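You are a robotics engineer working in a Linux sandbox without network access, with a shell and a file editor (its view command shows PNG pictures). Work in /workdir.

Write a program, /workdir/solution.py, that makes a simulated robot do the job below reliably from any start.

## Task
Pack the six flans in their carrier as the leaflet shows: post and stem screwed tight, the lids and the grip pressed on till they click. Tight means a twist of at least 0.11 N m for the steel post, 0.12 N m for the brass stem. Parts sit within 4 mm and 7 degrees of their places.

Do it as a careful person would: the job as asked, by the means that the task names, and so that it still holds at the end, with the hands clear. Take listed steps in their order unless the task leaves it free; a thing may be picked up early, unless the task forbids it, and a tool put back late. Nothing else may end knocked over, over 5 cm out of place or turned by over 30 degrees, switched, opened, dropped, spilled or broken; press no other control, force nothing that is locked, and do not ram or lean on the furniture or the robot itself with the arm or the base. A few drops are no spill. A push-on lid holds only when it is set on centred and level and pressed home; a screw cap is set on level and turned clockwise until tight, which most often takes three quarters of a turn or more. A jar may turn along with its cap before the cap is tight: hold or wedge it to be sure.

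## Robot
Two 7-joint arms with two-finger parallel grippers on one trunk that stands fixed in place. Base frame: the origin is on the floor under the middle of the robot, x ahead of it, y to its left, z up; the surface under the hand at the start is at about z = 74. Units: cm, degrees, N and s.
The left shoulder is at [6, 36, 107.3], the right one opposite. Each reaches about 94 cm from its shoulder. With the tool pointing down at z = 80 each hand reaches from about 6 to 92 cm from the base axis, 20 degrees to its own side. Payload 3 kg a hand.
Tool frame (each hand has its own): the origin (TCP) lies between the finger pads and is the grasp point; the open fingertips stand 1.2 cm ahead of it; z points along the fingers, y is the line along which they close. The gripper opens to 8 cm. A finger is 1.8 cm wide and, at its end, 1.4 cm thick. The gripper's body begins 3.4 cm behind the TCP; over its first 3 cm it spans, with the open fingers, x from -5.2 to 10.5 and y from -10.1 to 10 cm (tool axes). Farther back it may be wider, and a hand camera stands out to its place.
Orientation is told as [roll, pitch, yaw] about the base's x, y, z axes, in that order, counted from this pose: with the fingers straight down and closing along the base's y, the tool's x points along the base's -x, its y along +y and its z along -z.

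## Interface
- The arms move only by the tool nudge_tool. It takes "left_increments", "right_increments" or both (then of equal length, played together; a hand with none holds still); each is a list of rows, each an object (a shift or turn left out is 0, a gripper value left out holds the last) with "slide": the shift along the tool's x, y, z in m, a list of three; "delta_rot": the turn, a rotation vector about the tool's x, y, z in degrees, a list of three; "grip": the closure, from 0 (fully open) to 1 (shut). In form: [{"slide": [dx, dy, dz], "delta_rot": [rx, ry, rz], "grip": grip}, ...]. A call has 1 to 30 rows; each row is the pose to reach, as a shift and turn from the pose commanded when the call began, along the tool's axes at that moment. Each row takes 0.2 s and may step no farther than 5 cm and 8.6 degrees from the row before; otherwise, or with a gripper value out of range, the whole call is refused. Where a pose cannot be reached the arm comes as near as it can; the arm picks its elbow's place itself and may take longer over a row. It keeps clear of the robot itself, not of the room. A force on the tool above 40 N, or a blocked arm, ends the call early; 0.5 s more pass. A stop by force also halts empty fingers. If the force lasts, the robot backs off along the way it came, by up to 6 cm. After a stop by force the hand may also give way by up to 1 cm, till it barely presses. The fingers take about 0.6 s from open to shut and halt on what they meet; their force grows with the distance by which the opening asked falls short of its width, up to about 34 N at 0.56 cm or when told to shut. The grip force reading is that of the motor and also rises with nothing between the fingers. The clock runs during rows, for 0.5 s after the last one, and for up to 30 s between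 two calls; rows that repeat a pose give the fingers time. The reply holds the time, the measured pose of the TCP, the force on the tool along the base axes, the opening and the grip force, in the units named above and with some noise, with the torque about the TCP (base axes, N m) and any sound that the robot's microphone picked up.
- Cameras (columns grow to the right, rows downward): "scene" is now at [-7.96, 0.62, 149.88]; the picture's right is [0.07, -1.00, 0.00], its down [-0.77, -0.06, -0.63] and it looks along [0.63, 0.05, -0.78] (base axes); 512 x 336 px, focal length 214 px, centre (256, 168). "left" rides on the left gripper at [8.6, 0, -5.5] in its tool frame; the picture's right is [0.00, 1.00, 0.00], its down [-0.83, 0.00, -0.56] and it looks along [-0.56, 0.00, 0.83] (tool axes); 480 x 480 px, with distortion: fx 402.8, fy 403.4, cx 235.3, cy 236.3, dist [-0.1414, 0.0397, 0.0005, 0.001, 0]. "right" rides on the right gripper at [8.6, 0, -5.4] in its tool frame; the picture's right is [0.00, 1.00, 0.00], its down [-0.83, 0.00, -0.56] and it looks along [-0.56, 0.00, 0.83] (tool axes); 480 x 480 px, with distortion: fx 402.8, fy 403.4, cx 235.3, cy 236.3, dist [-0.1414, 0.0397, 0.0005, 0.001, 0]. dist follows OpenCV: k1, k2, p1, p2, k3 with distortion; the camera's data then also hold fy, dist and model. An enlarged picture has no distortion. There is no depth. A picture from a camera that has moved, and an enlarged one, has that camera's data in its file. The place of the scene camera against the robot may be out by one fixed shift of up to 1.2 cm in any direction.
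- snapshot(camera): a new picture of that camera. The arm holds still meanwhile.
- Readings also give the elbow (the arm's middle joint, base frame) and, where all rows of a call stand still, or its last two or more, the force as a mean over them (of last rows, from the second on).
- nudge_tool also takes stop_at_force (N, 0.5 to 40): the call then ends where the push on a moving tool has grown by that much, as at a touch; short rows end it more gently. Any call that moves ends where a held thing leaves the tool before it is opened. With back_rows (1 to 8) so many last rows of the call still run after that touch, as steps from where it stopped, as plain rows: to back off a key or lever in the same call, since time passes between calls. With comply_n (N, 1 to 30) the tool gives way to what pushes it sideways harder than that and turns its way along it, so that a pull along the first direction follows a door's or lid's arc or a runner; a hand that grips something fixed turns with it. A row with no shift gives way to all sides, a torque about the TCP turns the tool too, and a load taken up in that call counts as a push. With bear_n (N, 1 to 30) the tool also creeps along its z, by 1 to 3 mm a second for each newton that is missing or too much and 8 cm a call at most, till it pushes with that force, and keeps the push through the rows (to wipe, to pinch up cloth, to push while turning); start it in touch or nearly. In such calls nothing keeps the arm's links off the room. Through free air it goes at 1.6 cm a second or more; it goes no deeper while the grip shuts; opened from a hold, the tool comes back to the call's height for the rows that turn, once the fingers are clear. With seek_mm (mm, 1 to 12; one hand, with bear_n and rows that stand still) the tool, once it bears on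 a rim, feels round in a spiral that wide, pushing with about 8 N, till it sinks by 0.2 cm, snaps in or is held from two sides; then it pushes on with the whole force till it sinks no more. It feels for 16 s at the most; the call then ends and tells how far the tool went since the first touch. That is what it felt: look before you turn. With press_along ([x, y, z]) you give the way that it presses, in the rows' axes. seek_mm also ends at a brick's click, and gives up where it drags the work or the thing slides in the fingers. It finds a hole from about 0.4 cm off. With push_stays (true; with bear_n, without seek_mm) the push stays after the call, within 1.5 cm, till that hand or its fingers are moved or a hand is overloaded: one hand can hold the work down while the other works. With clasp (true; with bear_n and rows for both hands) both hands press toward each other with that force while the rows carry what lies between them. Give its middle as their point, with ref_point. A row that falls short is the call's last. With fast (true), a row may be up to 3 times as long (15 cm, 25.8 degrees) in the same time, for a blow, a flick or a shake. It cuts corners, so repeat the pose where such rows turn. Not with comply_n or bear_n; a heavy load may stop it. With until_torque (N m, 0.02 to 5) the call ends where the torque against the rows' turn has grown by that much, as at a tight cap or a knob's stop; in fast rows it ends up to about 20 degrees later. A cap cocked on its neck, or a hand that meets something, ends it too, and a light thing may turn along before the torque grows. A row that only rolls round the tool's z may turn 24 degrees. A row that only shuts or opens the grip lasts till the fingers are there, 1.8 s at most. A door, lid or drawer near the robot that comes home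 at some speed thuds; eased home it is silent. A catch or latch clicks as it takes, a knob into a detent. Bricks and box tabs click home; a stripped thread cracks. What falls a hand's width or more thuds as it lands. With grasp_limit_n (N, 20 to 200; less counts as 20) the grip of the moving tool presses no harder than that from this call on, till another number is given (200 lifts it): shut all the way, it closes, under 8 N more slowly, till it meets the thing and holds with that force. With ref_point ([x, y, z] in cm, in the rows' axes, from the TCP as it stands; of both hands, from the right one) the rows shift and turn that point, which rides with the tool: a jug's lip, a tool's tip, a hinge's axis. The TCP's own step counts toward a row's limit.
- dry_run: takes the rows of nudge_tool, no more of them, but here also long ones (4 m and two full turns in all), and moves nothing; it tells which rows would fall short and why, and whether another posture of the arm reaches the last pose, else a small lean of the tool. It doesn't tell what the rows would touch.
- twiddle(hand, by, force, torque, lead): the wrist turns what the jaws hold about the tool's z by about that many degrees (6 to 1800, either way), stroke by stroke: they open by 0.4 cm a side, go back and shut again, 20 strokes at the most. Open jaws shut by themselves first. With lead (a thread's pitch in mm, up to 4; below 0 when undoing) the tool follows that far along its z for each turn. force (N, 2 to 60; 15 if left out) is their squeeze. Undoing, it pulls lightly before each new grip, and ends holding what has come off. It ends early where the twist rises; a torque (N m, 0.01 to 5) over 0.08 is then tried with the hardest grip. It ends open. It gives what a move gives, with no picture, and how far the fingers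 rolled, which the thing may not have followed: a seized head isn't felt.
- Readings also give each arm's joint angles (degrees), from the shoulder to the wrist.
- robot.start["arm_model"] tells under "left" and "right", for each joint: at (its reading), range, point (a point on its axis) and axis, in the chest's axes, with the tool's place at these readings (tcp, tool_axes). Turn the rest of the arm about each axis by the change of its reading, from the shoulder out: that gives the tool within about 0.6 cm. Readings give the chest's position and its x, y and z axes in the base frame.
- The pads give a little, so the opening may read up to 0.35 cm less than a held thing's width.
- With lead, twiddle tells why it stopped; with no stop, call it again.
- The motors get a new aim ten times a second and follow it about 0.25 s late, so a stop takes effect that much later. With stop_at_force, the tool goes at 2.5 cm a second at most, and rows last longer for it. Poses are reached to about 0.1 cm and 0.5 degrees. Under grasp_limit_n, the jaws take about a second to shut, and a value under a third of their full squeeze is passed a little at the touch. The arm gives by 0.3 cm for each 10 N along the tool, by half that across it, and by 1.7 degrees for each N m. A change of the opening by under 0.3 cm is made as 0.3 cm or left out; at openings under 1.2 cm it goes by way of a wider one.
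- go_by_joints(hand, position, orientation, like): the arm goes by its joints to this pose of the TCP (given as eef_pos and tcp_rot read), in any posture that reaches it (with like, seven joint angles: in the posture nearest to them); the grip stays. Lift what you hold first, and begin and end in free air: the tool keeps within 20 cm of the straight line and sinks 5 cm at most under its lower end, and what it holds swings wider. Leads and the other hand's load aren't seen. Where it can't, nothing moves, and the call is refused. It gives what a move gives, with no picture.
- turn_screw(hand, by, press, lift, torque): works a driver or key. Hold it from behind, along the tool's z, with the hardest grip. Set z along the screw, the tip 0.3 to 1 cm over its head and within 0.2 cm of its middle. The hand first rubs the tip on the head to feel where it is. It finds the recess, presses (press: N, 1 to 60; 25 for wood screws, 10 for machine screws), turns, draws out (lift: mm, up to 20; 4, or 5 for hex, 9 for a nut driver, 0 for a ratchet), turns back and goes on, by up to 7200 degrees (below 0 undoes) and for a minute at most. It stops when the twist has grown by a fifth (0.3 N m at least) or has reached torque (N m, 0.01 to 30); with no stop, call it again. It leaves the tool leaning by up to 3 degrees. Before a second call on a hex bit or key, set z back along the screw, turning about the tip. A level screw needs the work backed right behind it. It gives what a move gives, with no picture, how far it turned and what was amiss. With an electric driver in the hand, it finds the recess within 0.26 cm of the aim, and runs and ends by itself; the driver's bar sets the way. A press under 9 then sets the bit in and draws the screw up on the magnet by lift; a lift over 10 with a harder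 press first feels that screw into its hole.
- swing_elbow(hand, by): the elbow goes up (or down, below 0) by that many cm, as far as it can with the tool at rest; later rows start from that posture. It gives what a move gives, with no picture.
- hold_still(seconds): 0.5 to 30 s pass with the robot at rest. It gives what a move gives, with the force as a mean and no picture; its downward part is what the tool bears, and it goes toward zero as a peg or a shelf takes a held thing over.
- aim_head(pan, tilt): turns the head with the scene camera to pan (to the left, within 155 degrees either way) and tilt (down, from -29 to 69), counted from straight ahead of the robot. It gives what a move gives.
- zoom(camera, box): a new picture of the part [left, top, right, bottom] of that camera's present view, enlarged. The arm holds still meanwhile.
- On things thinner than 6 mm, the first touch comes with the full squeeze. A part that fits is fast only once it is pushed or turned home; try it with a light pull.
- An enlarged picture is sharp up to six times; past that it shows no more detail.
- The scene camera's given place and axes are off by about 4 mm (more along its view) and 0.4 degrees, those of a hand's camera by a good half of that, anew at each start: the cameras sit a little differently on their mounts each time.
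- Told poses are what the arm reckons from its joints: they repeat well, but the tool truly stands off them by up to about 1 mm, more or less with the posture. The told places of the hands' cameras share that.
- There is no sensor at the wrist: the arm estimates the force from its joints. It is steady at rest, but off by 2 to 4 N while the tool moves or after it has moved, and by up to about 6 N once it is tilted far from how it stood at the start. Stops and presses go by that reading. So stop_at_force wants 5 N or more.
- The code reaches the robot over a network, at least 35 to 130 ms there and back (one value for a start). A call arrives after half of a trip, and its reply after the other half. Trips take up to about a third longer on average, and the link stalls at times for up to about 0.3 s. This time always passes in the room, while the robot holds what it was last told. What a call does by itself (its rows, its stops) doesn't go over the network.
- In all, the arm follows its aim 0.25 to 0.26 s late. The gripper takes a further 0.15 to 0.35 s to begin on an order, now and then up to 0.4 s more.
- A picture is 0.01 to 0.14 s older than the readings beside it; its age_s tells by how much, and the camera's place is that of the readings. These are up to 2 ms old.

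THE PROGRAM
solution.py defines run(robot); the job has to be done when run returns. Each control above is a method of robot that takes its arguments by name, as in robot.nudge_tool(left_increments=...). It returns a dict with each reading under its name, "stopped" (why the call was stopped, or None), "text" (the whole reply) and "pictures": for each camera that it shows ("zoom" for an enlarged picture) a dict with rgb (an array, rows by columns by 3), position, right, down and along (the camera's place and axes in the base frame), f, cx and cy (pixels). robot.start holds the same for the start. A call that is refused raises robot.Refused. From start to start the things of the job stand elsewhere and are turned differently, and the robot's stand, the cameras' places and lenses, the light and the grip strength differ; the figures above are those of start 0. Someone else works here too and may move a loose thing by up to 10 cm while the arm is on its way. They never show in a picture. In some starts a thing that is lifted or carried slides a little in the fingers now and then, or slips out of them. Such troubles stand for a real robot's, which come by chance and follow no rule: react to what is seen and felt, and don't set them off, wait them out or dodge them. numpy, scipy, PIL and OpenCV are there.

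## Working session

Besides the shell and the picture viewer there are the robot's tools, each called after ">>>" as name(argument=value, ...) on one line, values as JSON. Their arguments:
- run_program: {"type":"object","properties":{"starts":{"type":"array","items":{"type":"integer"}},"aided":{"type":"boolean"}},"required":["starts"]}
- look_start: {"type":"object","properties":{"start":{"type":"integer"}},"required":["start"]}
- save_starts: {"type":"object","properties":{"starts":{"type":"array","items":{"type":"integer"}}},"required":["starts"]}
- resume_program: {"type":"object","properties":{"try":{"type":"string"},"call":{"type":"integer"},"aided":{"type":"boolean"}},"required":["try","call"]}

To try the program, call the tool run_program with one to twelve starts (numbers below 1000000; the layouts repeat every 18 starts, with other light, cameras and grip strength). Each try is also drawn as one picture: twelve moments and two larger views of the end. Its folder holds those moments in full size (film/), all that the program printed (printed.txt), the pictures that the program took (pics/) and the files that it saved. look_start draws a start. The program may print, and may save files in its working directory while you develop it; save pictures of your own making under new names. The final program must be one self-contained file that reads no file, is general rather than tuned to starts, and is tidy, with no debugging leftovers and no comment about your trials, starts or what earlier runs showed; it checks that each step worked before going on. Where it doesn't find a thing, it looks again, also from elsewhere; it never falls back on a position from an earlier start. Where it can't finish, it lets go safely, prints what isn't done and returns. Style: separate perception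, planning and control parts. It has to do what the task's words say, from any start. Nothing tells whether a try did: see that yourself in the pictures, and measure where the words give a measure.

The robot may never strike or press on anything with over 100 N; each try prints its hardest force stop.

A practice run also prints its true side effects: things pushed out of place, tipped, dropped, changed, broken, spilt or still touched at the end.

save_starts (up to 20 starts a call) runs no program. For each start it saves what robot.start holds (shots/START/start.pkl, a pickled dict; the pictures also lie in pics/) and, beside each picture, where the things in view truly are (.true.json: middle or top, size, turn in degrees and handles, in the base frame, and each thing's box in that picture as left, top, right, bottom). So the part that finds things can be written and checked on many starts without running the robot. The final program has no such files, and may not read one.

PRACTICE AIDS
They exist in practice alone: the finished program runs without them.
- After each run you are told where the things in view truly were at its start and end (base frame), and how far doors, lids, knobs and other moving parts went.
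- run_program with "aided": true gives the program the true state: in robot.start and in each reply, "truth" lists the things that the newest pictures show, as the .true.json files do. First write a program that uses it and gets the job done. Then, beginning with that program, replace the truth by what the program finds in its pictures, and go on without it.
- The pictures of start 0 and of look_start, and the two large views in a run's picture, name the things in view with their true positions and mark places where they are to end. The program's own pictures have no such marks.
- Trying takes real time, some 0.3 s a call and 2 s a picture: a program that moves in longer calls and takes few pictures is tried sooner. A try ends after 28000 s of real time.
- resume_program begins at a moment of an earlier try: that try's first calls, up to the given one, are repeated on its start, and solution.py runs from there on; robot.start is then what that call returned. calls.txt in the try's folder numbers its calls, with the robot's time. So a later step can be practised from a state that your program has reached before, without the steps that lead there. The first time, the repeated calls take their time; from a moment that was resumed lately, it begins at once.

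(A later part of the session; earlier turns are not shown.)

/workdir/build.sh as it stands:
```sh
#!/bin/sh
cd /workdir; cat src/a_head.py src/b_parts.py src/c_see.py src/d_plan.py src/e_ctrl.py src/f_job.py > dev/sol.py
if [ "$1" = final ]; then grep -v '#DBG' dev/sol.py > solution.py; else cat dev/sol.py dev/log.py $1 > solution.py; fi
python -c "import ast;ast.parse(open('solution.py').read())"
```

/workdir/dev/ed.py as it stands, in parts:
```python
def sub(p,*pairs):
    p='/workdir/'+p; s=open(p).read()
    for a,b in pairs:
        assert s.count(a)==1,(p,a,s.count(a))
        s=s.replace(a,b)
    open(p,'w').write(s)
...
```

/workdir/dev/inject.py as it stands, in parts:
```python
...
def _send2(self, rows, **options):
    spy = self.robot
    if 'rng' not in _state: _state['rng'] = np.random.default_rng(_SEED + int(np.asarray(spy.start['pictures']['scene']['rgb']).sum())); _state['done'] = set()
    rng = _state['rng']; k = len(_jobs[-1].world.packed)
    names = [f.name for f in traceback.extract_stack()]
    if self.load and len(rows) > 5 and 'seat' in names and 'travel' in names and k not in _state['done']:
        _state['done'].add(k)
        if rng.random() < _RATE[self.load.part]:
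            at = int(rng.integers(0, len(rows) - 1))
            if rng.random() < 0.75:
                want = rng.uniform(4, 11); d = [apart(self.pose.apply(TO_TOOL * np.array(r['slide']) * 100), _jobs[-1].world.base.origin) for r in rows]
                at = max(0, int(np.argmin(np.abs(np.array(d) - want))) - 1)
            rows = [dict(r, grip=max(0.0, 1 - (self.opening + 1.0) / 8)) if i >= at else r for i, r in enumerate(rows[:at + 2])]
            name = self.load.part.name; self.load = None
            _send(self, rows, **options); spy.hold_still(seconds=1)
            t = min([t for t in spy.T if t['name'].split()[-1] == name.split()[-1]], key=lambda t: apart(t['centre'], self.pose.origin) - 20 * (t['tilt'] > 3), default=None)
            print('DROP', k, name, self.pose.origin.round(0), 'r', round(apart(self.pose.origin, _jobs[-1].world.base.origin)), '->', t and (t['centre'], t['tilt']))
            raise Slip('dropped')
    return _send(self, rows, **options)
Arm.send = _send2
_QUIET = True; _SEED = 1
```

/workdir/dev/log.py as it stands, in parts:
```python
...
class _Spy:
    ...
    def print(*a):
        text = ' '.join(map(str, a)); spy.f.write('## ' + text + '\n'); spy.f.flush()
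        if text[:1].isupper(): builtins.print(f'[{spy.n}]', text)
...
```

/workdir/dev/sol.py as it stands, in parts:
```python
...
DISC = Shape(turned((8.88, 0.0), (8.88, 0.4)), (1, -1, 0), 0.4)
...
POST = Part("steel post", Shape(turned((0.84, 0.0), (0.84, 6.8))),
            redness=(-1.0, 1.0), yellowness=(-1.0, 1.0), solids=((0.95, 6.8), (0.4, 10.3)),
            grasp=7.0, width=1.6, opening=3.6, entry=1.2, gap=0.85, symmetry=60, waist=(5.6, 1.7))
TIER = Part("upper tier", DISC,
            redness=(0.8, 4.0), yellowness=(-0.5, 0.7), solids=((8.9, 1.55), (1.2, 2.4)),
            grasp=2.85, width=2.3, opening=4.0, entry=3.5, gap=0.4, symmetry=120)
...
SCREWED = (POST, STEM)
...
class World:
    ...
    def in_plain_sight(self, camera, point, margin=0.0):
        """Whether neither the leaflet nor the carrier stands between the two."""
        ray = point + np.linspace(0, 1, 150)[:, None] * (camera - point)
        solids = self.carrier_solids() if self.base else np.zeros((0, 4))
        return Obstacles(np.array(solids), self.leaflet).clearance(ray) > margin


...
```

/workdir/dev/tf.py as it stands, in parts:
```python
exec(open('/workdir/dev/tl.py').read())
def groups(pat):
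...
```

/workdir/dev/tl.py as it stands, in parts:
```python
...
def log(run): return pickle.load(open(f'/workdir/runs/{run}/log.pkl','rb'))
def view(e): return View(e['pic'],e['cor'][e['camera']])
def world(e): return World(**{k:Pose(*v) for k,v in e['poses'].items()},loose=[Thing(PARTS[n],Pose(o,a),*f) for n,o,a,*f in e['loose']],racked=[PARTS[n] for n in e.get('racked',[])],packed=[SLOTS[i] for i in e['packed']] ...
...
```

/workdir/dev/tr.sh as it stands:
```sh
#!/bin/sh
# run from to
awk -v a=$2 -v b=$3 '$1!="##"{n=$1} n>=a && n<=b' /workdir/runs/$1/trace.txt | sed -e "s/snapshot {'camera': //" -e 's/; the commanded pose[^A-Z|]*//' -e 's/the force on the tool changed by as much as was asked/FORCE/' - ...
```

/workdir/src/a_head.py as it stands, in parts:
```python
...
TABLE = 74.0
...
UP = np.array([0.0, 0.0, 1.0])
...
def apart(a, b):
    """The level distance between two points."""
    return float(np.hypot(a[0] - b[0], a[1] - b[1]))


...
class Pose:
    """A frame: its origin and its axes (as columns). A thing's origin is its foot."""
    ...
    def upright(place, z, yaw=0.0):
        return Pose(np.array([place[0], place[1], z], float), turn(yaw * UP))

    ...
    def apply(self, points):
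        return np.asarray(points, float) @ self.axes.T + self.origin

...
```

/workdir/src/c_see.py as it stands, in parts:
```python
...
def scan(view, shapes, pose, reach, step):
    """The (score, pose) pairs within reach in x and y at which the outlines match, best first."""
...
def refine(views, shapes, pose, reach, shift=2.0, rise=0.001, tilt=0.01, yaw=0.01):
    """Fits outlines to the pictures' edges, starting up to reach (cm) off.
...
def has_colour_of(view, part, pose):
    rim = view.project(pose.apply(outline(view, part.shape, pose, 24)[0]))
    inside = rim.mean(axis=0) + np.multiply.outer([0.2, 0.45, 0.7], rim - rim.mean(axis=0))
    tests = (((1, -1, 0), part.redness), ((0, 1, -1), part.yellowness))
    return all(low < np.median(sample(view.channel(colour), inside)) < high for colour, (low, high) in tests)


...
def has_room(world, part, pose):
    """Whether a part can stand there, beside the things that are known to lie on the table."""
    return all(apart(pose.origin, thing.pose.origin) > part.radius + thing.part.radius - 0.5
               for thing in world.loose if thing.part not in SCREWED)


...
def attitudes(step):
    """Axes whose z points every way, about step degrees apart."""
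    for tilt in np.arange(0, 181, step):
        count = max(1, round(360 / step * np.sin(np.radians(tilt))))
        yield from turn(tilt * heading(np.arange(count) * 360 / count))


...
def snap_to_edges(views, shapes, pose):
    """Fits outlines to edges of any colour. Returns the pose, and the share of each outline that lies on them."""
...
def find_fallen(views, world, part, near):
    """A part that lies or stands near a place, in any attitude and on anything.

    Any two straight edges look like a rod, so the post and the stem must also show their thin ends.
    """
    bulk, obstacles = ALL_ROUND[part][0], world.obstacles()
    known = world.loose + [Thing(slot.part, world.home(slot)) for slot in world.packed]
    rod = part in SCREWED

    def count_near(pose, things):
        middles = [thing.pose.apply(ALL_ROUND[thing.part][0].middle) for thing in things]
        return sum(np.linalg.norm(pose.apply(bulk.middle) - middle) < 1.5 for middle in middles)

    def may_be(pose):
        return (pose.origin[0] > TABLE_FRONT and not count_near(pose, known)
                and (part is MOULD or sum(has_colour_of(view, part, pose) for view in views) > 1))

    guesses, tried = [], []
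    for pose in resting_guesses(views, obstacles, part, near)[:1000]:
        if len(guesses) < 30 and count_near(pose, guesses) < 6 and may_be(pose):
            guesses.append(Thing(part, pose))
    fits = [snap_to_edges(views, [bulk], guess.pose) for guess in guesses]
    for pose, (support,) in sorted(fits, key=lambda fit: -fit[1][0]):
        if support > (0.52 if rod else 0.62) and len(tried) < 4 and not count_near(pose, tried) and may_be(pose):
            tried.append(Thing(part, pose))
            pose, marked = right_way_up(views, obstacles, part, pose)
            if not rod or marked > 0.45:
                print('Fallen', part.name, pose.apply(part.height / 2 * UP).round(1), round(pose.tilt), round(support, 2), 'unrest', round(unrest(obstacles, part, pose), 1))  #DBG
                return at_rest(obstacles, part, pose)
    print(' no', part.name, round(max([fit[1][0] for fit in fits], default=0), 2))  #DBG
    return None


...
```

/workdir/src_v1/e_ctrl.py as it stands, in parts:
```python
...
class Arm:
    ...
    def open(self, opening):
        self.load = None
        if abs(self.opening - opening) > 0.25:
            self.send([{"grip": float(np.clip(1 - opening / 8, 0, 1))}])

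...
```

```bash
cd /workdir && cat > /tmp/e1.py <<'EOF'
import sys; sys.path.insert(0,'/workdir/dev')
from ed import *
sub('src/c_see.py',
("""    fits = [snap_to_edges(views, [bulk], guess.pose) for guess in guesses]
""","""    fits = [snap_to_edges(views, [bulk], guess.pose) for guess in guesses]
    if fits:
        middle = max(fits, key=lambda fit: fit[1][0])[0].apply(bulk.middle)
        fits += [snap_to_edges(views, [bulk], Pose(middle, axes) @ Pose(-bulk.middle)) for axes in attitudes(36)]
"""))
EOF
python /tmp/e1.py && ./build.sh && f() { timeout 570 python -u dev/t10.py "$@" 2>&1 | sed 's/np.float64//g; s/  */ /g' | awk '{n=length($0); print substr($0,1,12), substr($0,n>130?n-110:13)}'; }; (f '020_start36 020_start31' > /tmp/a.txt & f '020_start35 020_start22' > /tmp/b.txt; wait); cat /tmp/a.txt /tmp/b.txt
```

```text
31 95 mould  (64: 0.87 0.80 0.0) (113: 0.51 0.45 0.0) [62.5 1.6 78.2] 64 0.89 unrest 0.0 OK 13
31 124 mould  (8: 0.80 0.92 0.0) (177: 0.70 0.30 0.2) [38.7 -6.9 76.5] 8 0.81 unrest -0.1 OK 13
31 249 tier  (27: 0.88 0.98 0.4) (153: 0.89 0.30 0.0) [67.2 8.1 79.1] 27 0.9 unrest 0.0 OK 13
31 274 tier  (0: 0.96 1.00 0.0) (179: 0.97 0.30 1.6) [69. 35.1 75.3] 0 0.97 unrest 0.0 OK 13
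31 468 grip  (9: 0.90 0.30 0.0) (174: 0.72 0.27 0.0) [57.3 7.9 75.8] 9 0.92 unrest -0.0 OK 13
36 178 post  (0: 0.48 0.65 0.0) (179: 0.54 0.30 1.8) [58.6 1.2 80.3] 0 0.55 unrest 0.0 OK 12
36 196 post  (1: 0.52 0.60 0.0) (178: 0.60 0.30 1.6) [58.5 1.1 80.3] 1 0.62 unrest 0.0 OK 13
36 214 post  (0: 0.68 0.67 0.0) (180: 0.71 0.30 3.1) [39. 23.1 79.1] 0 0.71 unrest -0.1 OK 12
36 260 tier  (28: 0.84 0.93 0.4) (151: 0.84 0.30 0.0) [62.8 12.3 79.2] 28 0.85 unrest -0.1 OK 13
36 285 tier  (0: 0.97 0.98 0.0) (180: 0.96 0.30 1.7) [36. 23. 75.2] 0 0.96 unrest -0.0 OK 13
36 366 mould  (4: 0.82 0.92 0.0) (179: 0.62 0.30 0.4) [ 63.7 -38.5 76.3] 4 0.84 unrest -0.2 OK 10
36 435 lid ( 2: 0.78 0.91 0.0) (170: 0.95 0.30 0.6) [69.2 25.9 75.1] 2 0.94 unrest -0.1 OK 13
36 532 grip  (137: 0.69 0.88 0.0) (51: 0.54 0.30 0.0) [57.9 -1.2 84.9] 137 0.74 unrest 0.0 OK 12
36 547 grip  (137: 0.78 0.97 0.0) (39: 0.51 0.30 0.0) [57.8 -1.2 84.8] 137 0.77 unrest 0.0 OK 12
36 556 grip  0.36 BAD [([57.8, -1.2, 84.7], 139)] 12
36 566 grip  (136: 0.80 0.93 0.0) (46: 0.69 0.30 0.0) [57.6 -1.3 84.8] 136 0.8 unrest 0.0 OK 11
36 576 grip  0 BAD [] 8
36 585 grip  0.21 BAD [([57.8, -1.2, 84.7], 139)] 10
36 595 grip  0 BAD [] 8
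36 604 grip  0 BAD [] 8
36 613 grip  0 BAD [] 8
36 625 grip  0 BAD [] 8
36 634 grip  0 BAD [] 7
36 643 grip  0 BAD [] 7
36 655 grip  0 BAD [] 8
36 664 grip  0 BAD [] 8
36 673 grip  0 BAD [] 8
36 682 grip  0 BAD [] 9
36 691 grip  0.3 BAD [] 12
36 700 grip  0.35 BAD [] 11
36 712 grip  0.3 BAD [] 11
22 107 lid ( 2: 0.88 0.47 0.0) (171: 0.92 0.30 0.9) [60.8 16.1 75.2] 2 0.91 unrest -0.1 OK 14
22 176 lid ( 13: 1.00 0.65 0.0) (167: 1.00 0.30 0.3) [70.2 5.9 75.9] 13 1.0 unrest 0.0 OK 14
22 202 lid ( 172: 0.94 0.30 0.6) (2: 0.90 0.69 0.0) [69.1 17. 75.6] 2 0.95 unrest 0.3 OK 14
22 202 tier  (0: 0.83 1.00 0.0) (179: 0.84 0.30 1.6) [76.9 15.7 75.2] 0 0.84 unrest -0.0 OK 13
22 225 lid ( 2: 0.93 0.43 0.0) (180: 0.94 0.30 0.9) [45.1 32. 75.2] 2 0.94 unrest -0.0 OK 13
22 332 mould  (178: 0.86 0.30 0.0) (14: 0.49 0.50 0.4) [ 49.6 -20.4 76.5] 178 0.88 unrest 0.1 OK 12
22 356 mould  (83: 0.81 0.59 0.2) (100: 0.41 0.45 0.9) [ 38.5 -22.3 76.7] 83 0.83 unrest 0.0 OK 12
22 376 mould  (2: 0.77 0.91 0.0) (177: 0.56 0.30 0.2) [ 38.8 -14.2 76.2] 2 0.78 unrest -0.1 OK 11
22 415 mould  (4: 0.79 0.93 0.0) (179: 0.59 0.30 0.1) [ 69.7 -30.7 76.4] 4 0.82 unrest -0.1 OK 12
22 548 stem  (89: 0.80 0.48 0.0) (86: 0.74 0.41 0.0) [ 69.9 -12.1 75.2] 89 0.89 unrest 0.1 OK 12
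35 78 mould  (27: 0.87 0.93 0.0) (163: 0.54 0.30 0.0) [ 57.5 -15.7 77. ] 27 0.87 unrest -0.0 OK 13
35 103 mould  (1: 0.76 0.93 0.0) (178: 0.62 0.30 0.0) [ 63.1 -28.8 76. ] 1 0.82 unrest -0.3 OK 13
35 161 lid ( 2: 0.75 0.60 0.0) (170: 0.89 0.30 0.5) [41.9 6.3 75.3] 2 0.9 unrest -0.0 OK 13
35 210 lid ( 1: 1.00 0.66 0.0) (179: 1.00 0.30 0.0) [53.8 -7.8 80.5] 1 1.0 unrest 0.0 OK 13
35 236 lid ( 2: 0.78 0.77 0.0) (170: 0.89 0.30 0.8) [ 65.9 -29. 75.1] 2 0.89 unrest -0.1 OK 13
35 302 post  (92: 0.74 0.51 0.0) (87: 0.62 0.24 0.0) [ 62.5 -16.1 75. ] 92 0.76 unrest 0.0 OK 11
35 333 post  (1: 0.59 0.56 0.0) (179: 0.66 0.30 3.0) [36.2 9.7 79.1] 1 0.64 unrest -0.1 OK 11
35 343 post  0.47 BAD [] 11
35 352 post  (73: 0.52 0.38 0.0) (106: 0.50 0.35 0.1) 0.54 BAD [] 11
35 361 post  0.47 BAD [] 11
35 370 post  0.5 BAD [] 10
35 379 post  0) (88: 0.66 0.32 0.0) (88: 0.56 0.58 0.0) (101: 0.49 0.62 0.0) [ 81.2 -17.4 75.3] 88 0.57 unrest 0.1 BAD [] 11
```

```bash
cd /workdir && cat dev/tl.py && python - <<'EOF'
exec(open('dev/tf.py').read())
L=[e for e in log('020_start22') if 'survey' in e['stack'] and 176<e['n']<185]
for e in L:
    print(e['n'],e['name'],np.shape(e['pic']['rgb']))
    if e['name']=='zoom':
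        v=view(e); w=world(e)
        for score,pose in scan(v,[DISC],Pose.upright((77,16),TABLE),5,0.4)[:1]:
            print(round(score,2),pose.origin,has_colour_of(v,TIER,pose),w.in_plain_sight(v.position,pose.origin+1.2*UP),refine([v],[DISC],pose,0.5).support)
cv2.imwrite('/tmp/e.png',np.array(L[3]['pic']['rgb'],np.uint8)[...,::-1])
EOF
```

```text
import sys,glob,pickle,time; sys.path.insert(0,'/workdir/dev')
import sol
from sol import *
import vis
np.set_printoptions(suppress=True,precision=2,linewidth=200)
PARTS={p.name:p for p in (MOULD,LID,POST,TIER,STEM,GRIP)}
def log(run): return pickle.load(open(f'/workdir/runs/{run}/log.pkl','rb'))
def view(e): return View(e['pic'],e['cor'][e['camera']])
def world(e): return World(**{k:Pose(*v) for k,v in e['poses'].items()},loose=[Thing(PARTS[n],Pose(o,a),*f) for n,o,a,*f in e['loose']],racked=[PARTS[n] for n in e.get('racked',[])],packed=[SLOTS[i] for i in e['packed']])
def hand(e,side=None):
    side=side or e['side']; r=e['read']; return Pose(np.array(r[side+'_eef_pos']),Rotation.from_euler('xyz',r[side+'_tcp_rot'],degrees=True).as_matrix())
def draw(v,items=(),text='',k=1):
    im=cv2.resize(np.array(v.picture['rgb']),None,fx=k,fy=k,interpolation=cv2.INTER_CUBIC)
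    for shape,pose in items:
        for q in (v.project(pose.apply(outline(v,shape,pose,50)[0]))+.5)*k: cv2.circle(im,(int(q[0]),int(q[1])),1,(0,255,0),-1)
    cv2.putText(im,str(text),(3,14),0,0.5,(255,255,0)); return im
178 snapshot (336, 512, 3)
179 zoom (336, 512, 3)
0.89 [77.  15.6 74. ] True True [0.9]
180 zoom (336, 512, 3)
0.22 [77.4 16.  74. ] True True [0.17]
181 zoom (336, 512, 3)
0.89 [76.6 15.6 74. ] True True [0.88]
182 zoom (336, 512, 3)
```

View /tmp/e.png

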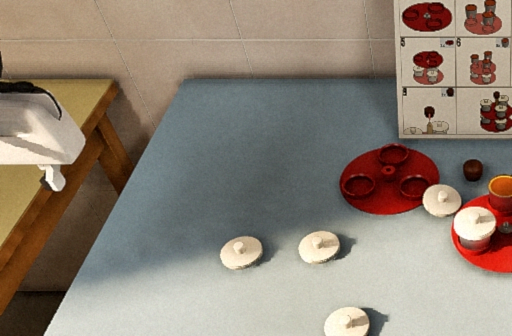

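```bash
cd /workdir && cat > /tmp/e1.py <<'EOF'
import sys; sys.path.insert(0,'/workdir/dev')
from ed import *
sub('src/c_see.py',
('''    """Whether a part can stand there, beside the things that are known to lie on the table."""
    return all(apart(pose.origin, thing.pose.origin) > part.radius + thing.part.radius - 0.5
''','''    """Whether a part can stand there, beside the things that are known. A fallen one may lean on it."""
    return all(apart(pose.origin, thing.pose.origin) > thing.part.radius + (0.0 if thing.fallen else part.radius - 0.5)
'''),
("    rod = part in SCREWED\n",""),
("""        if support > (0.52 if rod else 0.62) and len(tried)""","""        least = 0.52 if part is POST and apart(pose.origin, world.base.origin) < TIER.radius else 0.62
        if support > least and len(tried)"""),
("if not rod or marked","if part not in SCREWED or marked"),
("must also show their thin ends.\n","must also show their thin ends.\n    Over the base the post shows less well, since its steel mirrors the red.\n"))
EOF
python /tmp/e1.py && sed -i 's/_SEED = 1/_SEED = 2/; s/if rng.random() < 0.75:/if rng.random() < 0.3:/; s/^_RATE = .*/_RATE = {MOULD: 0.1, LID: 0.1, POST: 0.7, TIER: 0.4, STEM: 0.7, GRIP: 0.6}/' dev/inject.py && ./build.sh dev/inject.py
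```

```text
(no output)
```

>>> run_program(starts=[35,26,32,37,38,39], aided=true)

```text
start 35: the program ran to its end; ended at 1076 s after 517 calls; force stops 0; side effects: none; picture: runs/021_start35/film.png
truly, at the start (base frame, cm): flan carrier base middle [48.7, -10.2, 75.4], turned 174.0 degrees; upper flan tier middle [68.7, 11.8, 75.2], turned -88.0 degrees; filled flan mould middle [36.3, -37.1, 76.3], turned 174.0 degrees; filled flan mould middle [57.5, -39.8, 76.3], turned -68.0 degrees; filled flan mould middle [62.0, -49.2, 76.3], turned -12.0 degrees; filled flan mould middle [62.1, -30.8, 76.3], turned -111.0 degrees; filled flan mould middle [48.8, -50.5, 76.3], turned -154.0 degrees; filled flan mould middle [45.8, -26.7, 76.3], turned 112.0 degrees; steel post middle [76.8, -14.5, 79.6], turned -90.0 degrees; brass stem middle [76.8, -20.9, 78.1], turned -90.0 degrees; wooden grip middle [66.4, -11.6, 75.6], turned -97.0 degrees; white flan lid middle [41.8, 6.5, 75.1], turned -4.0 degrees; white flan lid middle [53.1, 9.1, 75.1], turned -94.0 degrees; white flan lid middle [44.5, 21.8, 75.1], turned -128.0 degrees; white flan lid middle [54.9, 30.8, 75.1], turned -155.0 degrees; white flan lid middle [66.6, 35.8, 75.1], turned -135.0 degrees
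truly, at the end (base frame, cm): flan carrier base middle [48.7, -10.5, 75.4], turned 171.0 degrees; upper flan tier middle [48.7, -10.4, 83.6], turned -69.0 degrees; filled flan mould middle [44.2, -7.0, 77.5], turned 155.0 degrees; filled flan mould middle [44.3, -6.9, 85.1], turned -128.0 degrees; filled flan mould middle [53.9, -8.4, 85.1], turned -9.0 degrees; filled flan mould middle [47.7, -16.0, 85.1], turned -134.0 degrees; filled flan mould middle [47.8, -16.0, 77.5], turned 112.0 degrees; steel post middle [48.7, -10.5, 80.8], turned -99.0 degrees; brass stem middle [48.7, -10.5, 88.5], turned -147.0 degrees; wooden grip middle [59.3, -12.5, 75.6], turned -26.0 degrees; white flan lid middle [44.2, -7.0, 80.4], turned -3.0 degrees; white flan lid middle [44.3, -6.9, 88.0], turned -129.0 degrees; white flan lid middle [47.7, -16.0, 88.0], turned -154.0 degrees; white flan lid middle [53.9, -8.4, 88.0], turned -133.0 degrees
[185] DROP 7 upper tier [51. -7. 91.] r 4 -> ([57.6, 2.2, 78.3], 22)
[185] Setback: dropped.
[197] Fallen upper tier [57.7  2.2 78.4] 22 0.88 unrest -0.1
[204] Righting 3 left [  57.8    2.8   80.  -108.   -15. ] 7
[211] Setback: the upper tier slipped out of the fingers.
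[222] Fallen upper tier [64.6 14.6 75.3] 0 0.78 unrest 0.1
[295] Resight
[378] DROP 14 brass stem [ 66. -17.  96.] r 19 -> ([71.8, -11.8, 74.8], 90)
[378] Setback: dropped.
[389] Fallen brass stem [ 71.9 -11.8  74.9] 90 0.86 unrest 0.0
[395] Righting 233 right [ 71.5 -10.5  75.8 -71.6  -0. ] 85
[414] Fallen brass stem [ 45.  -35.   77.5] 1 0.84 unrest -0.2
[428] Seek brass stem 0.52
[440] Setback: the wooden grip isn't where it was.
[452] Fallen wooden grip [ 59.2 -12.5  75.8] 3 0.8 unrest 0.1
[461] Setback: no hand can get at the wooden grip.
[470] Setback: no hand can get at the wooden grip.
[479] Setback: no hand can get at the wooden grip.
[488] Setback: no hand can get at the wooden grip.
[497] Setback: no hand can get at the wooden grip.
[506] Setback: no hand can get at the wooden grip.
[515] Setback: no hand can get at the wooden grip.
[515] Giving up: the wooden grip isn't in its place after 8 attempts. Not done: wooden grip.
packed 15 cpu 101

start 26: the program ran to its end; ended at 1202 s after 513 calls; force stops 0; side effects: none; picture: runs/021_start26/film.png
truly, at the start (base frame, cm): flan carrier base middle [70.3, 6.1, 75.4], turned -89.0 degrees; upper flan tier middle [66.8, 28.8, 75.2], turned -81.0 degrees; filled flan mould middle [71.7, -21.6, 76.3], turned -139.0 degrees; filled flan mould middle [49.2, -18.3, 76.3], turned -129.0 degrees; filled flan mould middle [54.7, 2.8, 76.3], turned -18.0 degrees; filled flan mould middle [39.6, -20.8, 76.3], turned 147.0 degrees; filled flan mould middle [47.4, -33.6, 76.3], turned -179.0 degrees; filled flan mould middle [67.6, -40.4, 76.3], turned 109.0 degrees; steel post middle [62.1, -18.2, 79.6], turned -81.0 degrees; brass stem middle [63.1, -24.5, 78.1], turned -81.0 degrees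; wooden grip middle [41.3, -7.4, 75.6], turned 17.0 degrees; white flan lid middle [45.7, 47.3, 75.1], turned 51.0 degrees; white flan lid middle [35.2, 25.5, 75.1], turned 33.0 degrees; white flan lid middle [60.4, 55.2, 75.1], turned -120.0 degrees; white flan lid middle [46.3, 12.5, 75.1], turned -167.0 degrees; white flan lid middle [81.3, 45.5, 75.1], turned -26.0 degrees
truly, at the end (base frame, cm): flan carrier base middle [70.3, 6.1, 75.4], turned -89.0 degrees; upper flan tier middle [70.2, 6.1, 83.6], turned -89.0 degrees; filled flan mould middle [67.2, 10.9, 85.1], turned -99.0 degrees; filled flan mould middle [67.6, 1.2, 77.5], turned -28.0 degrees; filled flan mould middle [67.4, 10.9, 77.5], turned 178.0 degrees; filled flan mould middle [67.6, 1.2, 85.1], turned -180.0 degrees; filled flan mould middle [75.8, 6.2, 85.1], turned 98.0 degrees; steel post middle [70.3, 6.1, 80.8], turned 151.0 degrees; brass stem middle [70.3, 6.1, 88.5], turned 76.0 degrees; wooden grip middle [70.3, 6.1, 92.6], turned 19.0 degrees; white flan lid middle [67.4, 10.9, 80.4], turned 52.0 degrees; white flan lid middle [75.8, 6.2, 88.0], turned 34.0 degrees; white flan lid middle [67.2, 10.9, 88.0], turned -119.0 degrees; white flan lid middle [67.6, 1.2, 88.0], turned -168.0 degrees; white flan lid middle [67.6, 1.2, 80.4], turned 141.0 degrees; post holder middle [62.2, -21.7, 75.0], turned -84.0 degrees
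[64] DROP 1 flan mould [76. -1. 83.] r 9 -> ([77.3, -4.3, 76.3], 0)
[64] Setback: dropped.
[75] Fallen flan mould [77.3 -4.2 76.4] 3 0.95 unrest 0.0
[192] DROP 6 steel post [ 63. -15.  90.] r 22 -> ([57.2, -20.2, 75.9], 108)
[192] Setback: dropped.
[203] Fallen steel post [ 57.2 -20.3  75.8] 110 0.76 unrest -0.3
[210] Righting 59 right [ 56.4 -20.4  76.8  10.1 -25. ] 85
[229] Fallen steel post [ 51.  -43.8  79. ] 0 0.74 unrest -0.1
[384] Skew 5.9
[405] DROP 14 brass stem [ 69. -16.  96.] r 22 -> ([71.9, -19.9, 74.8], 90)
[405] Setback: dropped.
[448] Fallen brass stem [ 72.  -19.8  74.8] 89 0.83 unrest -0.1
[448] Righting 27 right [ 72.2 -21.3  75.8  99.6 -10. ] 79
[467] Fallen brass stem [ 63.1 -40.9  77.5] 1 0.75 unrest -0.2
[510] The six flans are packed.
packed 16 cpu 133

start 32: the program ran to its end; ended at 367 s after 238 calls; force stops 0; side effects: none; picture: runs/021_start32/film.png
truly, at the start (base frame, cm): flan carrier base middle [64.0, -13.8, 75.4], turned -89.0 degrees; upper flan tier middle [74.3, 11.9, 75.2], turned -74.0 degrees; filled flan mould middle [59.5, -50.1, 76.3], turned 168.0 degrees; filled flan mould middle [37.9, -34.4, 76.3], turned -178.0 degrees; filled flan mould middle [77.1, -50.2, 76.3], turned 27.0 degrees; filled flan mould middle [49.3, -23.9, 76.3], turned -9.0 degrees; filled flan mould middle [61.4, -27.9, 76.3], turned -74.0 degrees; filled flan mould middle [69.7, -31.7, 76.3], turned -171.0 degrees; steel post middle [78.8, -17.4, 79.6], turned -84.0 degrees; brass stem middle [79.5, -23.8, 78.1], turned -84.0 degrees; wooden grip middle [79.1, -9.5, 75.6], turned -25.0 degrees; white flan lid middle [54.2, 11.6, 75.1], turned 100.0 degrees; white flan lid middle [45.3, -7.0, 75.1], turned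 38.0 degrees; white flan lid middle [38.9, 15.2, 75.1], turned -148.0 degrees; white flan lid middle [80.5, 30.1, 75.1], turned 5.0 degrees; white flan lid middle [70.9, 32.1, 75.1], turned -66.0 degrees
truly, at the end (base frame, cm): flan carrier base middle [64.0, -13.8, 75.4], turned -89.0 degrees; upper flan tier middle [74.3, 11.9, 75.2], turned -74.0 degrees; filled flan mould middle [59.5, -50.1, 76.3], turned 168.0 degrees; filled flan mould middle [37.9, -34.4, 76.3], turned -178.0 degrees; filled flan mould middle [77.1, -50.2, 76.3], turned 27.0 degrees; filled flan mould middle [61.2, -8.9, 77.5], turned 22.0 degrees; filled flan mould middle [61.2, -18.7, 77.5], turned -94.0 degrees; filled flan mould middle [69.7, -13.7, 77.5], turned 162.0 degrees; steel post middle [63.9, -16.0, 76.1], turned -124.0 degrees; brass stem middle [79.5, -23.8, 78.1], turned -84.0 degrees; wooden grip middle [79.1, -9.5, 75.6], turned -25.0 degrees; white flan lid middle [54.2, 11.6, 75.1], turned 100.0 degrees; white flan lid middle [61.2, -8.9, 80.4], turned 99.0 degrees; white flan lid middle [61.2, -18.7, 80.4], turned -152.0 degrees; white flan lid middle [69.7, -13.7, 80.4], turned 7.0 degrees; white flan lid middle [70.9, 32.1, 75.1], turned -66.0 degrees
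[98] DROP 3 lid [61. -9. 84.] r 6 -> ([47.2, -1.0, 75.1], 0)
[98] Setback: dropped.
[109] Fallen lid [47.2 -0.9 75.1] 1 0.95 unrest -0.1
[191] DROP 6 steel post [ 70. -15.  90.] r 6 -> ([70.4, -15.7, 85.2], 19)
[191] Setback: dropped.
[202] Fallen steel post [ 64.  -16.   76.3] 92 0.79 unrest 0.0
[208] Setback: no hand can get at the fallen steel post.
[213] Setback: no hand can get at the fallen steel post.
[218] Setback: no hand can get at the fallen steel post.
[223] Setback: no hand can get at the fallen steel post.
[228] Setback: no hand can get at the fallen steel post.
[233] Setback: no hand can get at the fallen steel post.
[238] Setback: no hand can get at the fallen steel post.
[238] Giving up: the steel post isn't in its place after 8 attempts. Not done: steel post, upper tier, flan mould, flan mould, flan mould, lid, lid, lid, brass stem, wooden grip.
packed 6 cpu 56

start 37: the program ran to its end; ended at 1397 s after 612 calls; force stops 0; side effects: none; picture: runs/021_start37/film.png
truly, at the start (base frame, cm): flan carrier base middle [60.1, -6.0, 75.4], turned 4.0 degrees; upper flan tier middle [69.0, 21.5, 75.2], turned -90.0 degrees; filled flan mould middle [51.1, -24.4, 76.3], turned -70.0 degrees; filled flan mould middle [47.7, -35.7, 76.3], turned -5.0 degrees; filled flan mould middle [65.1, -20.4, 76.3], turned -84.0 degrees; filled flan mould middle [38.3, -13.7, 76.3], turned -101.0 degrees; filled flan mould middle [56.7, -34.1, 76.3], turned -118.0 degrees; filled flan mould middle [79.5, -41.3, 76.3], turned -57.0 degrees; steel post middle [74.1, -17.6, 79.6], turned -83.0 degrees; brass stem middle [74.9, -24.0, 78.1], turned -83.0 degrees; wooden grip middle [40.2, -3.4, 75.6], turned 81.0 degrees; white flan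 lid middle [38.4, 38.1, 75.1], turned 2.0 degrees; white flan lid middle [50.4, 15.3, 75.1], turned 67.0 degrees; white flan lid middle [71.1, 48.4, 75.1], turned -160.0 degrees; white flan lid middle [45.2, 28.0, 75.1], turned -22.0 degrees; white flan lid middle [83.3, 36.4, 75.1], turned -33.0 degrees
truly, at the end (base frame, cm): flan carrier base middle [60.0, -6.0, 75.4], turned 4.0 degrees; upper flan tier middle [60.0, -5.9, 83.6], turned -117.0 degrees; filled flan mould middle [55.4, -9.1, 77.5], turned -86.0 degrees; filled flan mould middle [55.2, -8.9, 85.1], turned -6.0 degrees; filled flan mould middle [59.5, -0.4, 77.5], turned -100.0 degrees; filled flan mould middle [59.7, -0.2, 85.1], turned -94.0 degrees; filled flan mould middle [65.1, -8.4, 85.1], turned -93.0 degrees; brass stem middle [60.0, -6.0, 88.5], turned -96.0 degrees; wooden grip middle [60.0, -6.0, 92.6], turned 146.0 degrees; white flan lid middle [55.4, -9.1, 80.4], turned 6.0 degrees; white flan lid middle [55.2, -8.9, 88.0], turned 175.0 degrees; white flan lid middle [59.5, -0.4, 80.4], turned -159.0 degrees; white flan lid middle [59.7, -0.2, 88.0], turned -16.0 degrees; white flan lid middle [65.1, -8.4, 88.0], turned -29.0 degrees
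[162] DROP 6 steel post [ 61. -10.  89.] r 4 -> ([61.3, -11.3, 80.3], 0)
[162] Setback: dropped.
[173] Fallen steel post [ 61.2 -11.4  80.3] 0 0.53 unrest 0.0
[180] Righting 3 right [ 61.2 -11.4  82.1  28.1  -0. ] 0
[198] Fallen steel post [ 48.1 -25.9  79. ] 0 0.78 unrest -0.1
[236] DROP 7 upper tier [60. -6. 91.] r 0 -> ([64.6, 6.8, 78.9], 26)
[236] Setback: dropped.
[248] Fallen upper tier [64.5  6.7 79. ] 27 0.8 unrest -0.1
[258] Righting 4 left [  64.8    7.4   80.5 -117.8   -0. ] 27
[277] Fallen upper tier [63.2 35.1 75.2] 0 0.94 unrest -0.0
[326] DROP 9 flan mould [55. -9. 91.] r 6 -> ([56.2, -8.6, 85.8], 49)
[326] Setback: dropped.
[336] Fallen flan mould [56.1 -8.6 85.9] 49 0.83 unrest 0.0
[343] Righting 22 right [56.7 -7.5 87.2 63.9 25. ] 24
[361] Fallen flan mould [ 38.7 -16.9  76.3] 9 0.82 unrest -0.3
[373] Resight
[431] DROP 12 lid [53. -6. 92.] r 7 -> ([42.6, 0.4, 75.1], 180)
[431] Setback: dropped.
[443] Fallen lid [42.5  0.3 75.3] 179 0.98 unrest 0.0
[450] Righting 96 right [ 42.1   0.1  76.7  19.7 -30. ] 80
[461] Unwind
[471] Fallen lid [ 35.  -26.4  75.2] 2 0.95 unrest -0.1
[513] Skew -2.3
[549] Setback: the wooden grip isn't where it was.
[560] Fallen wooden grip [37.7 -4.1 75.9] 64 0.88 unrest -0.2
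[567] Righting 11 right [37.2 -4.2 76.3  9.3 -0. ] 56
[589] Fallen wooden grip [38.6  4.2 75.7] 5 0.91 unrest 0.0
[605] Seek wooden grip -0.02
[609] The six flans are packed.
packed 16 cpu 163

start 38: the program ran to its end; ended at 497 s after 218 calls; force stops 0; side effects: none; picture: runs/021_start38/film.png
truly, at the start (base frame, cm): flan carrier base middle [58.8, -1.3, 75.4], turned -83.0 degrees; upper flan tier middle [69.0, 21.5, 75.2], turned -90.0 degrees; filled flan mould middle [40.9, -2.5, 76.3], turned -97.0 degrees; filled flan mould middle [65.3, -22.3, 76.3], turned 98.0 degrees; filled flan mould middle [44.8, -17.0, 76.3], turned -75.0 degrees; filled flan mould middle [84.7, -20.7, 76.3], turned -76.0 degrees; filled flan mould middle [74.4, 3.9, 76.3], turned -170.0 degrees; filled flan mould middle [69.4, -42.4, 76.3], turned -6.0 degrees; steel post middle [75.6, -12.0, 79.6], turned -90.0 degrees; brass stem middle [75.6, -18.4, 78.1], turned -90.0 degrees; wooden grip middle [53.6, -15.5, 75.6], turned 67.0 degrees; white flan lid middle [40.1, 8.7, 75.1], turned -104.0 degrees; white flan lid middle [49.3, 23.4, 75.1], turned 80.0 degrees; white flan lid middle [32.7, 21.5, 75.1], turned -152.0 degrees; white flan lid middle [67.5, 40.5, 75.1], turned -161.0 degrees; white flan lid middle [83.6, 40.2, 75.1], turned -34.0 degrees
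truly, at the end (base frame, cm): flan carrier base middle [58.8, -1.3, 75.4], turned -83.0 degrees; upper flan tier middle [69.0, 21.5, 75.2], turned -90.0 degrees; filled flan mould middle [55.4, 3.2, 77.5], turned -90.0 degrees; filled flan mould middle [65.3, -22.3, 76.3], turned 98.0 degrees; filled flan mould middle [50.3, -12.7, 76.5], turned -60.0 degrees; filled flan mould middle [84.7, -20.7, 76.3], turned -76.0 degrees; filled flan mould middle [64.4, -0.7, 77.5], turned -173.0 degrees; filled flan mould middle [69.4, -42.4, 76.3], turned -6.0 degrees; steel post middle [75.6, -12.0, 79.6], turned -90.0 degrees; brass stem middle [75.6, -18.4, 78.1], turned -90.0 degrees; wooden grip middle [53.6, -15.8, 75.6], turned 68.0 degrees; white flan lid middle [40.1, 8.7, 75.1], turned -104.0 degrees; white flan lid middle [49.3, 23.4, 75.1], turned 80.0 degrees; white flan lid middle [32.7, 21.5, 75.1], turned -152.0 degrees; white flan lid middle [67.5, 40.5, 75.1], turned -161.0 degrees; white flan lid middle [83.6, 40.2, 75.1], turned -34.0 degrees
[85] DROP 2 flan mould [57. -7. 82.] r 6 -> ([50.3, -12.7, 76.5], 82)
[85] Setback: dropped.
[95] Fallen flan mould [ 50.3 -12.8  76.5] 82 0.85 unrest 0.0
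[102] Righting 400 right [ 49.6 -13.4  77.1  41.8  35. ] 80
[105] Setback: the fingers met something on their way to the flan mould.
[114] Fallen flan mould [ 50.3 -12.8  76.5] 82 0.81 unrest 0.0
[121] Righting 367 right [ 49.5 -13.5  77.1  41.1  30. ] 80
[123] Setback: the fingers met something on their way to the flan mould.
[132] Fallen flan mould [ 50.3 -12.8  76.5] 82 0.82 unrest 0.0
[139] Righting 406 right [ 49.5 -13.4  77.1  41.   30. ] 80
[142] Setback: the fingers met something on their way to the flan mould.
[151] Fallen flan mould [ 50.3 -12.8  76.5] 82 0.85 unrest 0.0
[158] Righting 464 right [ 49.5 -13.4  77.1  41.1  30. ] 80
[160] Setback: the fingers met something on their way to the flan mould.
[169] Fallen flan mould [ 50.3 -12.8  76.5] 82 0.83 unrest 0.0
[176] Righting 451 right [ 49.5 -13.4  77.1  41.   30. ] 80
[179] Setback: the fingers met something on their way to the flan mould.
[188] Fallen flan mould [ 50.3 -12.8  76.5] 82 0.83 unrest 0.0
[195] Righting 429 right [ 49.5 -13.5  77.1  40.7  30. ] 80
[198] Setback: the fingers met something on their way to the flan mould.
[207] Fallen flan mould [ 50.3 -12.8  76.5] 82 0.8 unrest 0.0
[214] Righting 479 right [ 49.6 -13.4  77.1  41.1  35. ] 80
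[216] Setback: the fingers met something on their way to the flan mould.
[216] Giving up: the flan mould isn't in its place after 8 attempts. Not done: flan mould, lid, lid, lid, steel post, upper tier, flan mould, flan mould, flan mould, lid, lid, lid, brass stem, wooden grip.
packed 2 cpu 121

start 39: the program ran to its end; ended at 519 s after 302 calls; force stops 0; side effects: none; picture: runs/021_start39/film.png
truly, at the start (base frame, cm): flan carrier base middle [54.6, -5.1, 75.4], turned -94.0 degrees; upper flan tier middle [69.7, 16.5, 75.2], turned -90.0 degrees; filled flan mould middle [69.9, -4.1, 76.3], turned 39.0 degrees; filled flan mould middle [40.5, -25.9, 76.3], turned -144.0 degrees; filled flan mould middle [68.4, -20.7, 76.3], turned -164.0 degrees; filled flan mould middle [78.1, -47.4, 76.3], turned 72.0 degrees; filled flan mould middle [88.9, -33.5, 76.3], turned -25.0 degrees; filled flan mould middle [57.0, -29.7, 76.3], turned -120.0 degrees; steel post middle [77.0, -20.3, 79.6], turned -91.0 degrees; brass stem middle [76.9, -26.7, 78.1], turned -91.0 degrees; wooden grip middle [74.3, -12.0, 75.6], turned 173.0 degrees; white flan lid middle [41.5, 13.2, 75.1], turned -51.0 degrees; white flan lid middle [48.1, 23.3, 75.1], turned -161.0 degrees; white flan lid middle [63.5, 32.7, 75.1], turned -149.0 degrees; white flan lid middle [41.6, 36.9, 75.1], turned -124.0 degrees; white flan lid middle [78.8, 37.4, 75.1], turned -148.0 degrees
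truly, at the end (base frame, cm): flan carrier base middle [54.6, -5.1, 75.4], turned -94.0 degrees; upper flan tier middle [69.7, 16.5, 75.2], turned -90.0 degrees; filled flan mould middle [60.4, -5.4, 77.5], turned 5.0 degrees; filled flan mould middle [51.5, -9.7, 77.5], turned -148.0 degrees; filled flan mould middle [52.2, 0.0, 77.5], turned 143.0 degrees; filled flan mould middle [78.1, -47.4, 76.3], turned 72.0 degrees; filled flan mould middle [88.9, -33.5, 76.3], turned -25.0 degrees; filled flan mould middle [57.0, -29.7, 76.3], turned -120.0 degrees; steel post middle [75.9, -14.3, 75.7], turned 171.0 degrees; brass stem middle [76.9, -26.8, 78.1], turned -91.0 degrees; wooden grip middle [73.7, -11.6, 75.6], turned 172.0 degrees; white flan lid middle [41.5, 13.2, 75.1], turned -51.0 degrees; white flan lid middle [48.1, 23.3, 75.1], turned -161.0 degrees; white flan lid middle [63.5, 32.7, 75.1], turned -149.0 degrees; white flan lid middle [52.2, 0.0, 80.4], turned -124.0 degrees; white flan lid middle [60.4, -5.4, 80.4], turned -151.0 degrees
[25] Unwind
[110] DROP 3 lid [ 48. -16.  84.] r 13 -> ([41.5, 13.2, 75.1], 0)
[110] Setback: dropped.
[121] Fallen lid [ 46.  -19.4  75.2] 2 0.96 unrest -0.1
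[138] Setback: the lid slipped out of the fingers.
[149] Fallen lid [ 46.1 -19.   75.2] 2 0.94 unrest -0.1
[163] Setback: the lid isn't under the fingers.
[174] Fallen lid [ 41.8 -12.7  75.2] 1 0.95 unrest -0.0
[255] DROP 6 steel post [ 74. -18.  90.] r 23 -> ([75.9, -14.3, 75.7], 106)
[255] Setback: dropped.
[266] Fallen steel post [ 75.9 -14.3  75.9] 108 0.79 unrest -0.0
[272] Setback: no hand can get at the fallen steel post.
[277] Setback: no hand can get at the fallen steel post.
[282] Setback: no hand can get at the fallen steel post.
[287] Setback: no hand can get at the fallen steel post.
[292] Setback: no hand can get at the fallen steel post.
[297] Setback: no hand can get at the fallen steel post.
[302] Setback: no hand can get at the fallen steel post.
[302] Giving up: the steel post isn't in its place after 8 attempts. Not done: steel post, upper tier, flan mould, flan mould, flan mould, lid, lid, lid, brass stem, wooden grip.
packed 6 cpu 91
```

```bash
cd /workdir && grep -n "MOVED wooden" runs/021_start35/trace.txt runs/021_start37/trace.txt | cut -c1-330; dev/tr.sh 021_start35 205 212 230; dev/tr.sh 021_start35 396 404 200
```

```text
runs/021_start35/trace.txt:445:377 t703.9 n  R 8 p[66.23, -17.03, 96.21] r[-0.2, -0.1, 27.9] F[0.9, 1.8, 0.2] w2.65 | heard: thud MOVED brass stem by>=11.5 to [69.8, -12.2, 75.4] yaw14.0 tilt89 MOVED wooden grip by>=2.4 to [64.0, -11.8, 75.7] yaw-81.0 tilt2
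runs/021_start37/trace.txt:508:430 t905.9 n  L 13 p[52.71, -6.28, 91.54] r[0.0, 0.0, -69.6] F[-0.4, 1.9, -0.6] w2.48 MOVED wooden grip by>=2.9 to [37.4, -4.1, 75.8] yaw100.0 tilt78
runs/021_start37/trace.txt:683:577 t1321.2 n  R 1g p[39.02, 3.75, 76.56] r[-0.5, 56.1, 79.7] F[-0.7, 3.3, 0.5] w5.52 MOVED wooden grip by>=0.8 to [38.6, 4.3, 75.6] yaw141.0 tilt0
205 t427.6 n L 1g p[44.97,52.01,102.99] r[0.2,0.2,0.2] F[2.2,-0.3,-0.1] w4.71
206 t432.8 n L 23 p[58.31,4.38,86.95] r[0.3,-15.2,-108.4] F[1.9,2.5,-0.5] w4.71
207 t433.6 n L 1 p[58.35,4.53,86.81] r[-0.2,-15.0,-107.8] F[1.5,1.0,-1.2] w4.71
208 t437.2 n {saf6.0} L 15 p[57.96,2.8,79.96] r[-0.1,-15.0,-107.8] F[1.5,1.1,-1.1] w4.71
209 t439.1 n {lim200.0} L 1g p[57.96,2.8,79.96] r[-0.1,-15.0,-107.8] F[1.8,1.0,-1.3] w2.31 HELD tier [ 0.2 -0.06 -1.77] tilt22
210 t440.2 n L 3 p[57.73,2.79,82.49] r[-0.1,-14.9,-108.3] F[1.7,1.5,-3.5] w2.31 HELD tier [ 0.18 -0.03 -1.8 ] tilt22
211 t442.4 n L 9 p[66.0,17.0,82.49] r[0.5,6.9,-119.9] F[2.1,-0.3,-0.9] w0.0 | stopped in row 8: the held thing left the toolMOVED upper flan tier by>=5.0 to [64.6,14.6,75.2] yaw-60.0 tilt0
## Setback: the upper tier slipped out of the fingers.
212 t443.6 n L 1g p[66.02,17.02,82.5] r[0.5,7.0,-119.8] F[2.3,-0.6,-1.5] w2.99
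396 t747.4 n R 1g p[45.2,-52.18,102.87] r[0.3,0.1,0.4] F[1.3,1.1,-1.4] w4.08
397 t752.5 n R 22 p[71.68,-10.59,82.73] r[0.1,-0.3,-71.7] F[0.7,1.1,0.3] w4.08
398 t753.2 n R 1 p[71.46,-10.46,82.74] r[0.2,0.2,-71.7] F[-0.3,1.5,0.3] w4.08
399 t757.1 n {saf6.0} R 14 p[71.47,-10.42,75.75] r[-0.5,-0.1,-71.2] F[1.5,1.5,0.3] w4.08
400 t758.3 n {lim200.0} R 1g p[71.48,-10.55,75.76] r[-0.5,-0.1,-71.2] F[1.6,0.9,0.2] w1.77 HELD stem [ 1.32 0. -0.96] tilt90
401 t759.5 n R 3 p[71.53,-10.46,78.28] r[0.3,-0.1,-71.7] F[1.8,1.3,-3.4] w1.77 HELD stem [ 1.29 -0.04 -0.98] tilt90
402 t764.5 n R 21 p[45.46,-35.01,82.17] r[0.9,84.9,0.9] F[-0.1,2.8,-5.1] w1.77 HELD stem [ 1.3 0.01 -0.88] tilt5
403 t768.7 n {saf5.0} R 19 p[45.46,-35.01,79.06] r[0.7,84.9,0.7] F[-0.9,2.1,-3.6] w1.77 | stopped in row 18: FORCEHELD stem [ 1.28 0.01 -0.98] tilt5
404 t769.9 n R 1g p[45.46,-35.01,79.06] r[0.7,84.9,0.7] F[-0.9,2.4,-4.0] w3.69
```

```bash
cd /workdir && ./build.sh final && awk 'length>120{print FILENAME": "FNR}' solution.py; wc solution.py; grep -n "print(" solution.py
```

```text
 1986 10141 88072 solution.py
1712:            print("The six flans are packed.")
1714:            print(f"Giving up: {trouble}. Not done: {', '.join(slot.part.name for slot in to_do)}.")
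1730:                print(f"Setback: {mishap}.")
1982:            print(f"The hand isn't back at rest: {mishap}.")
```

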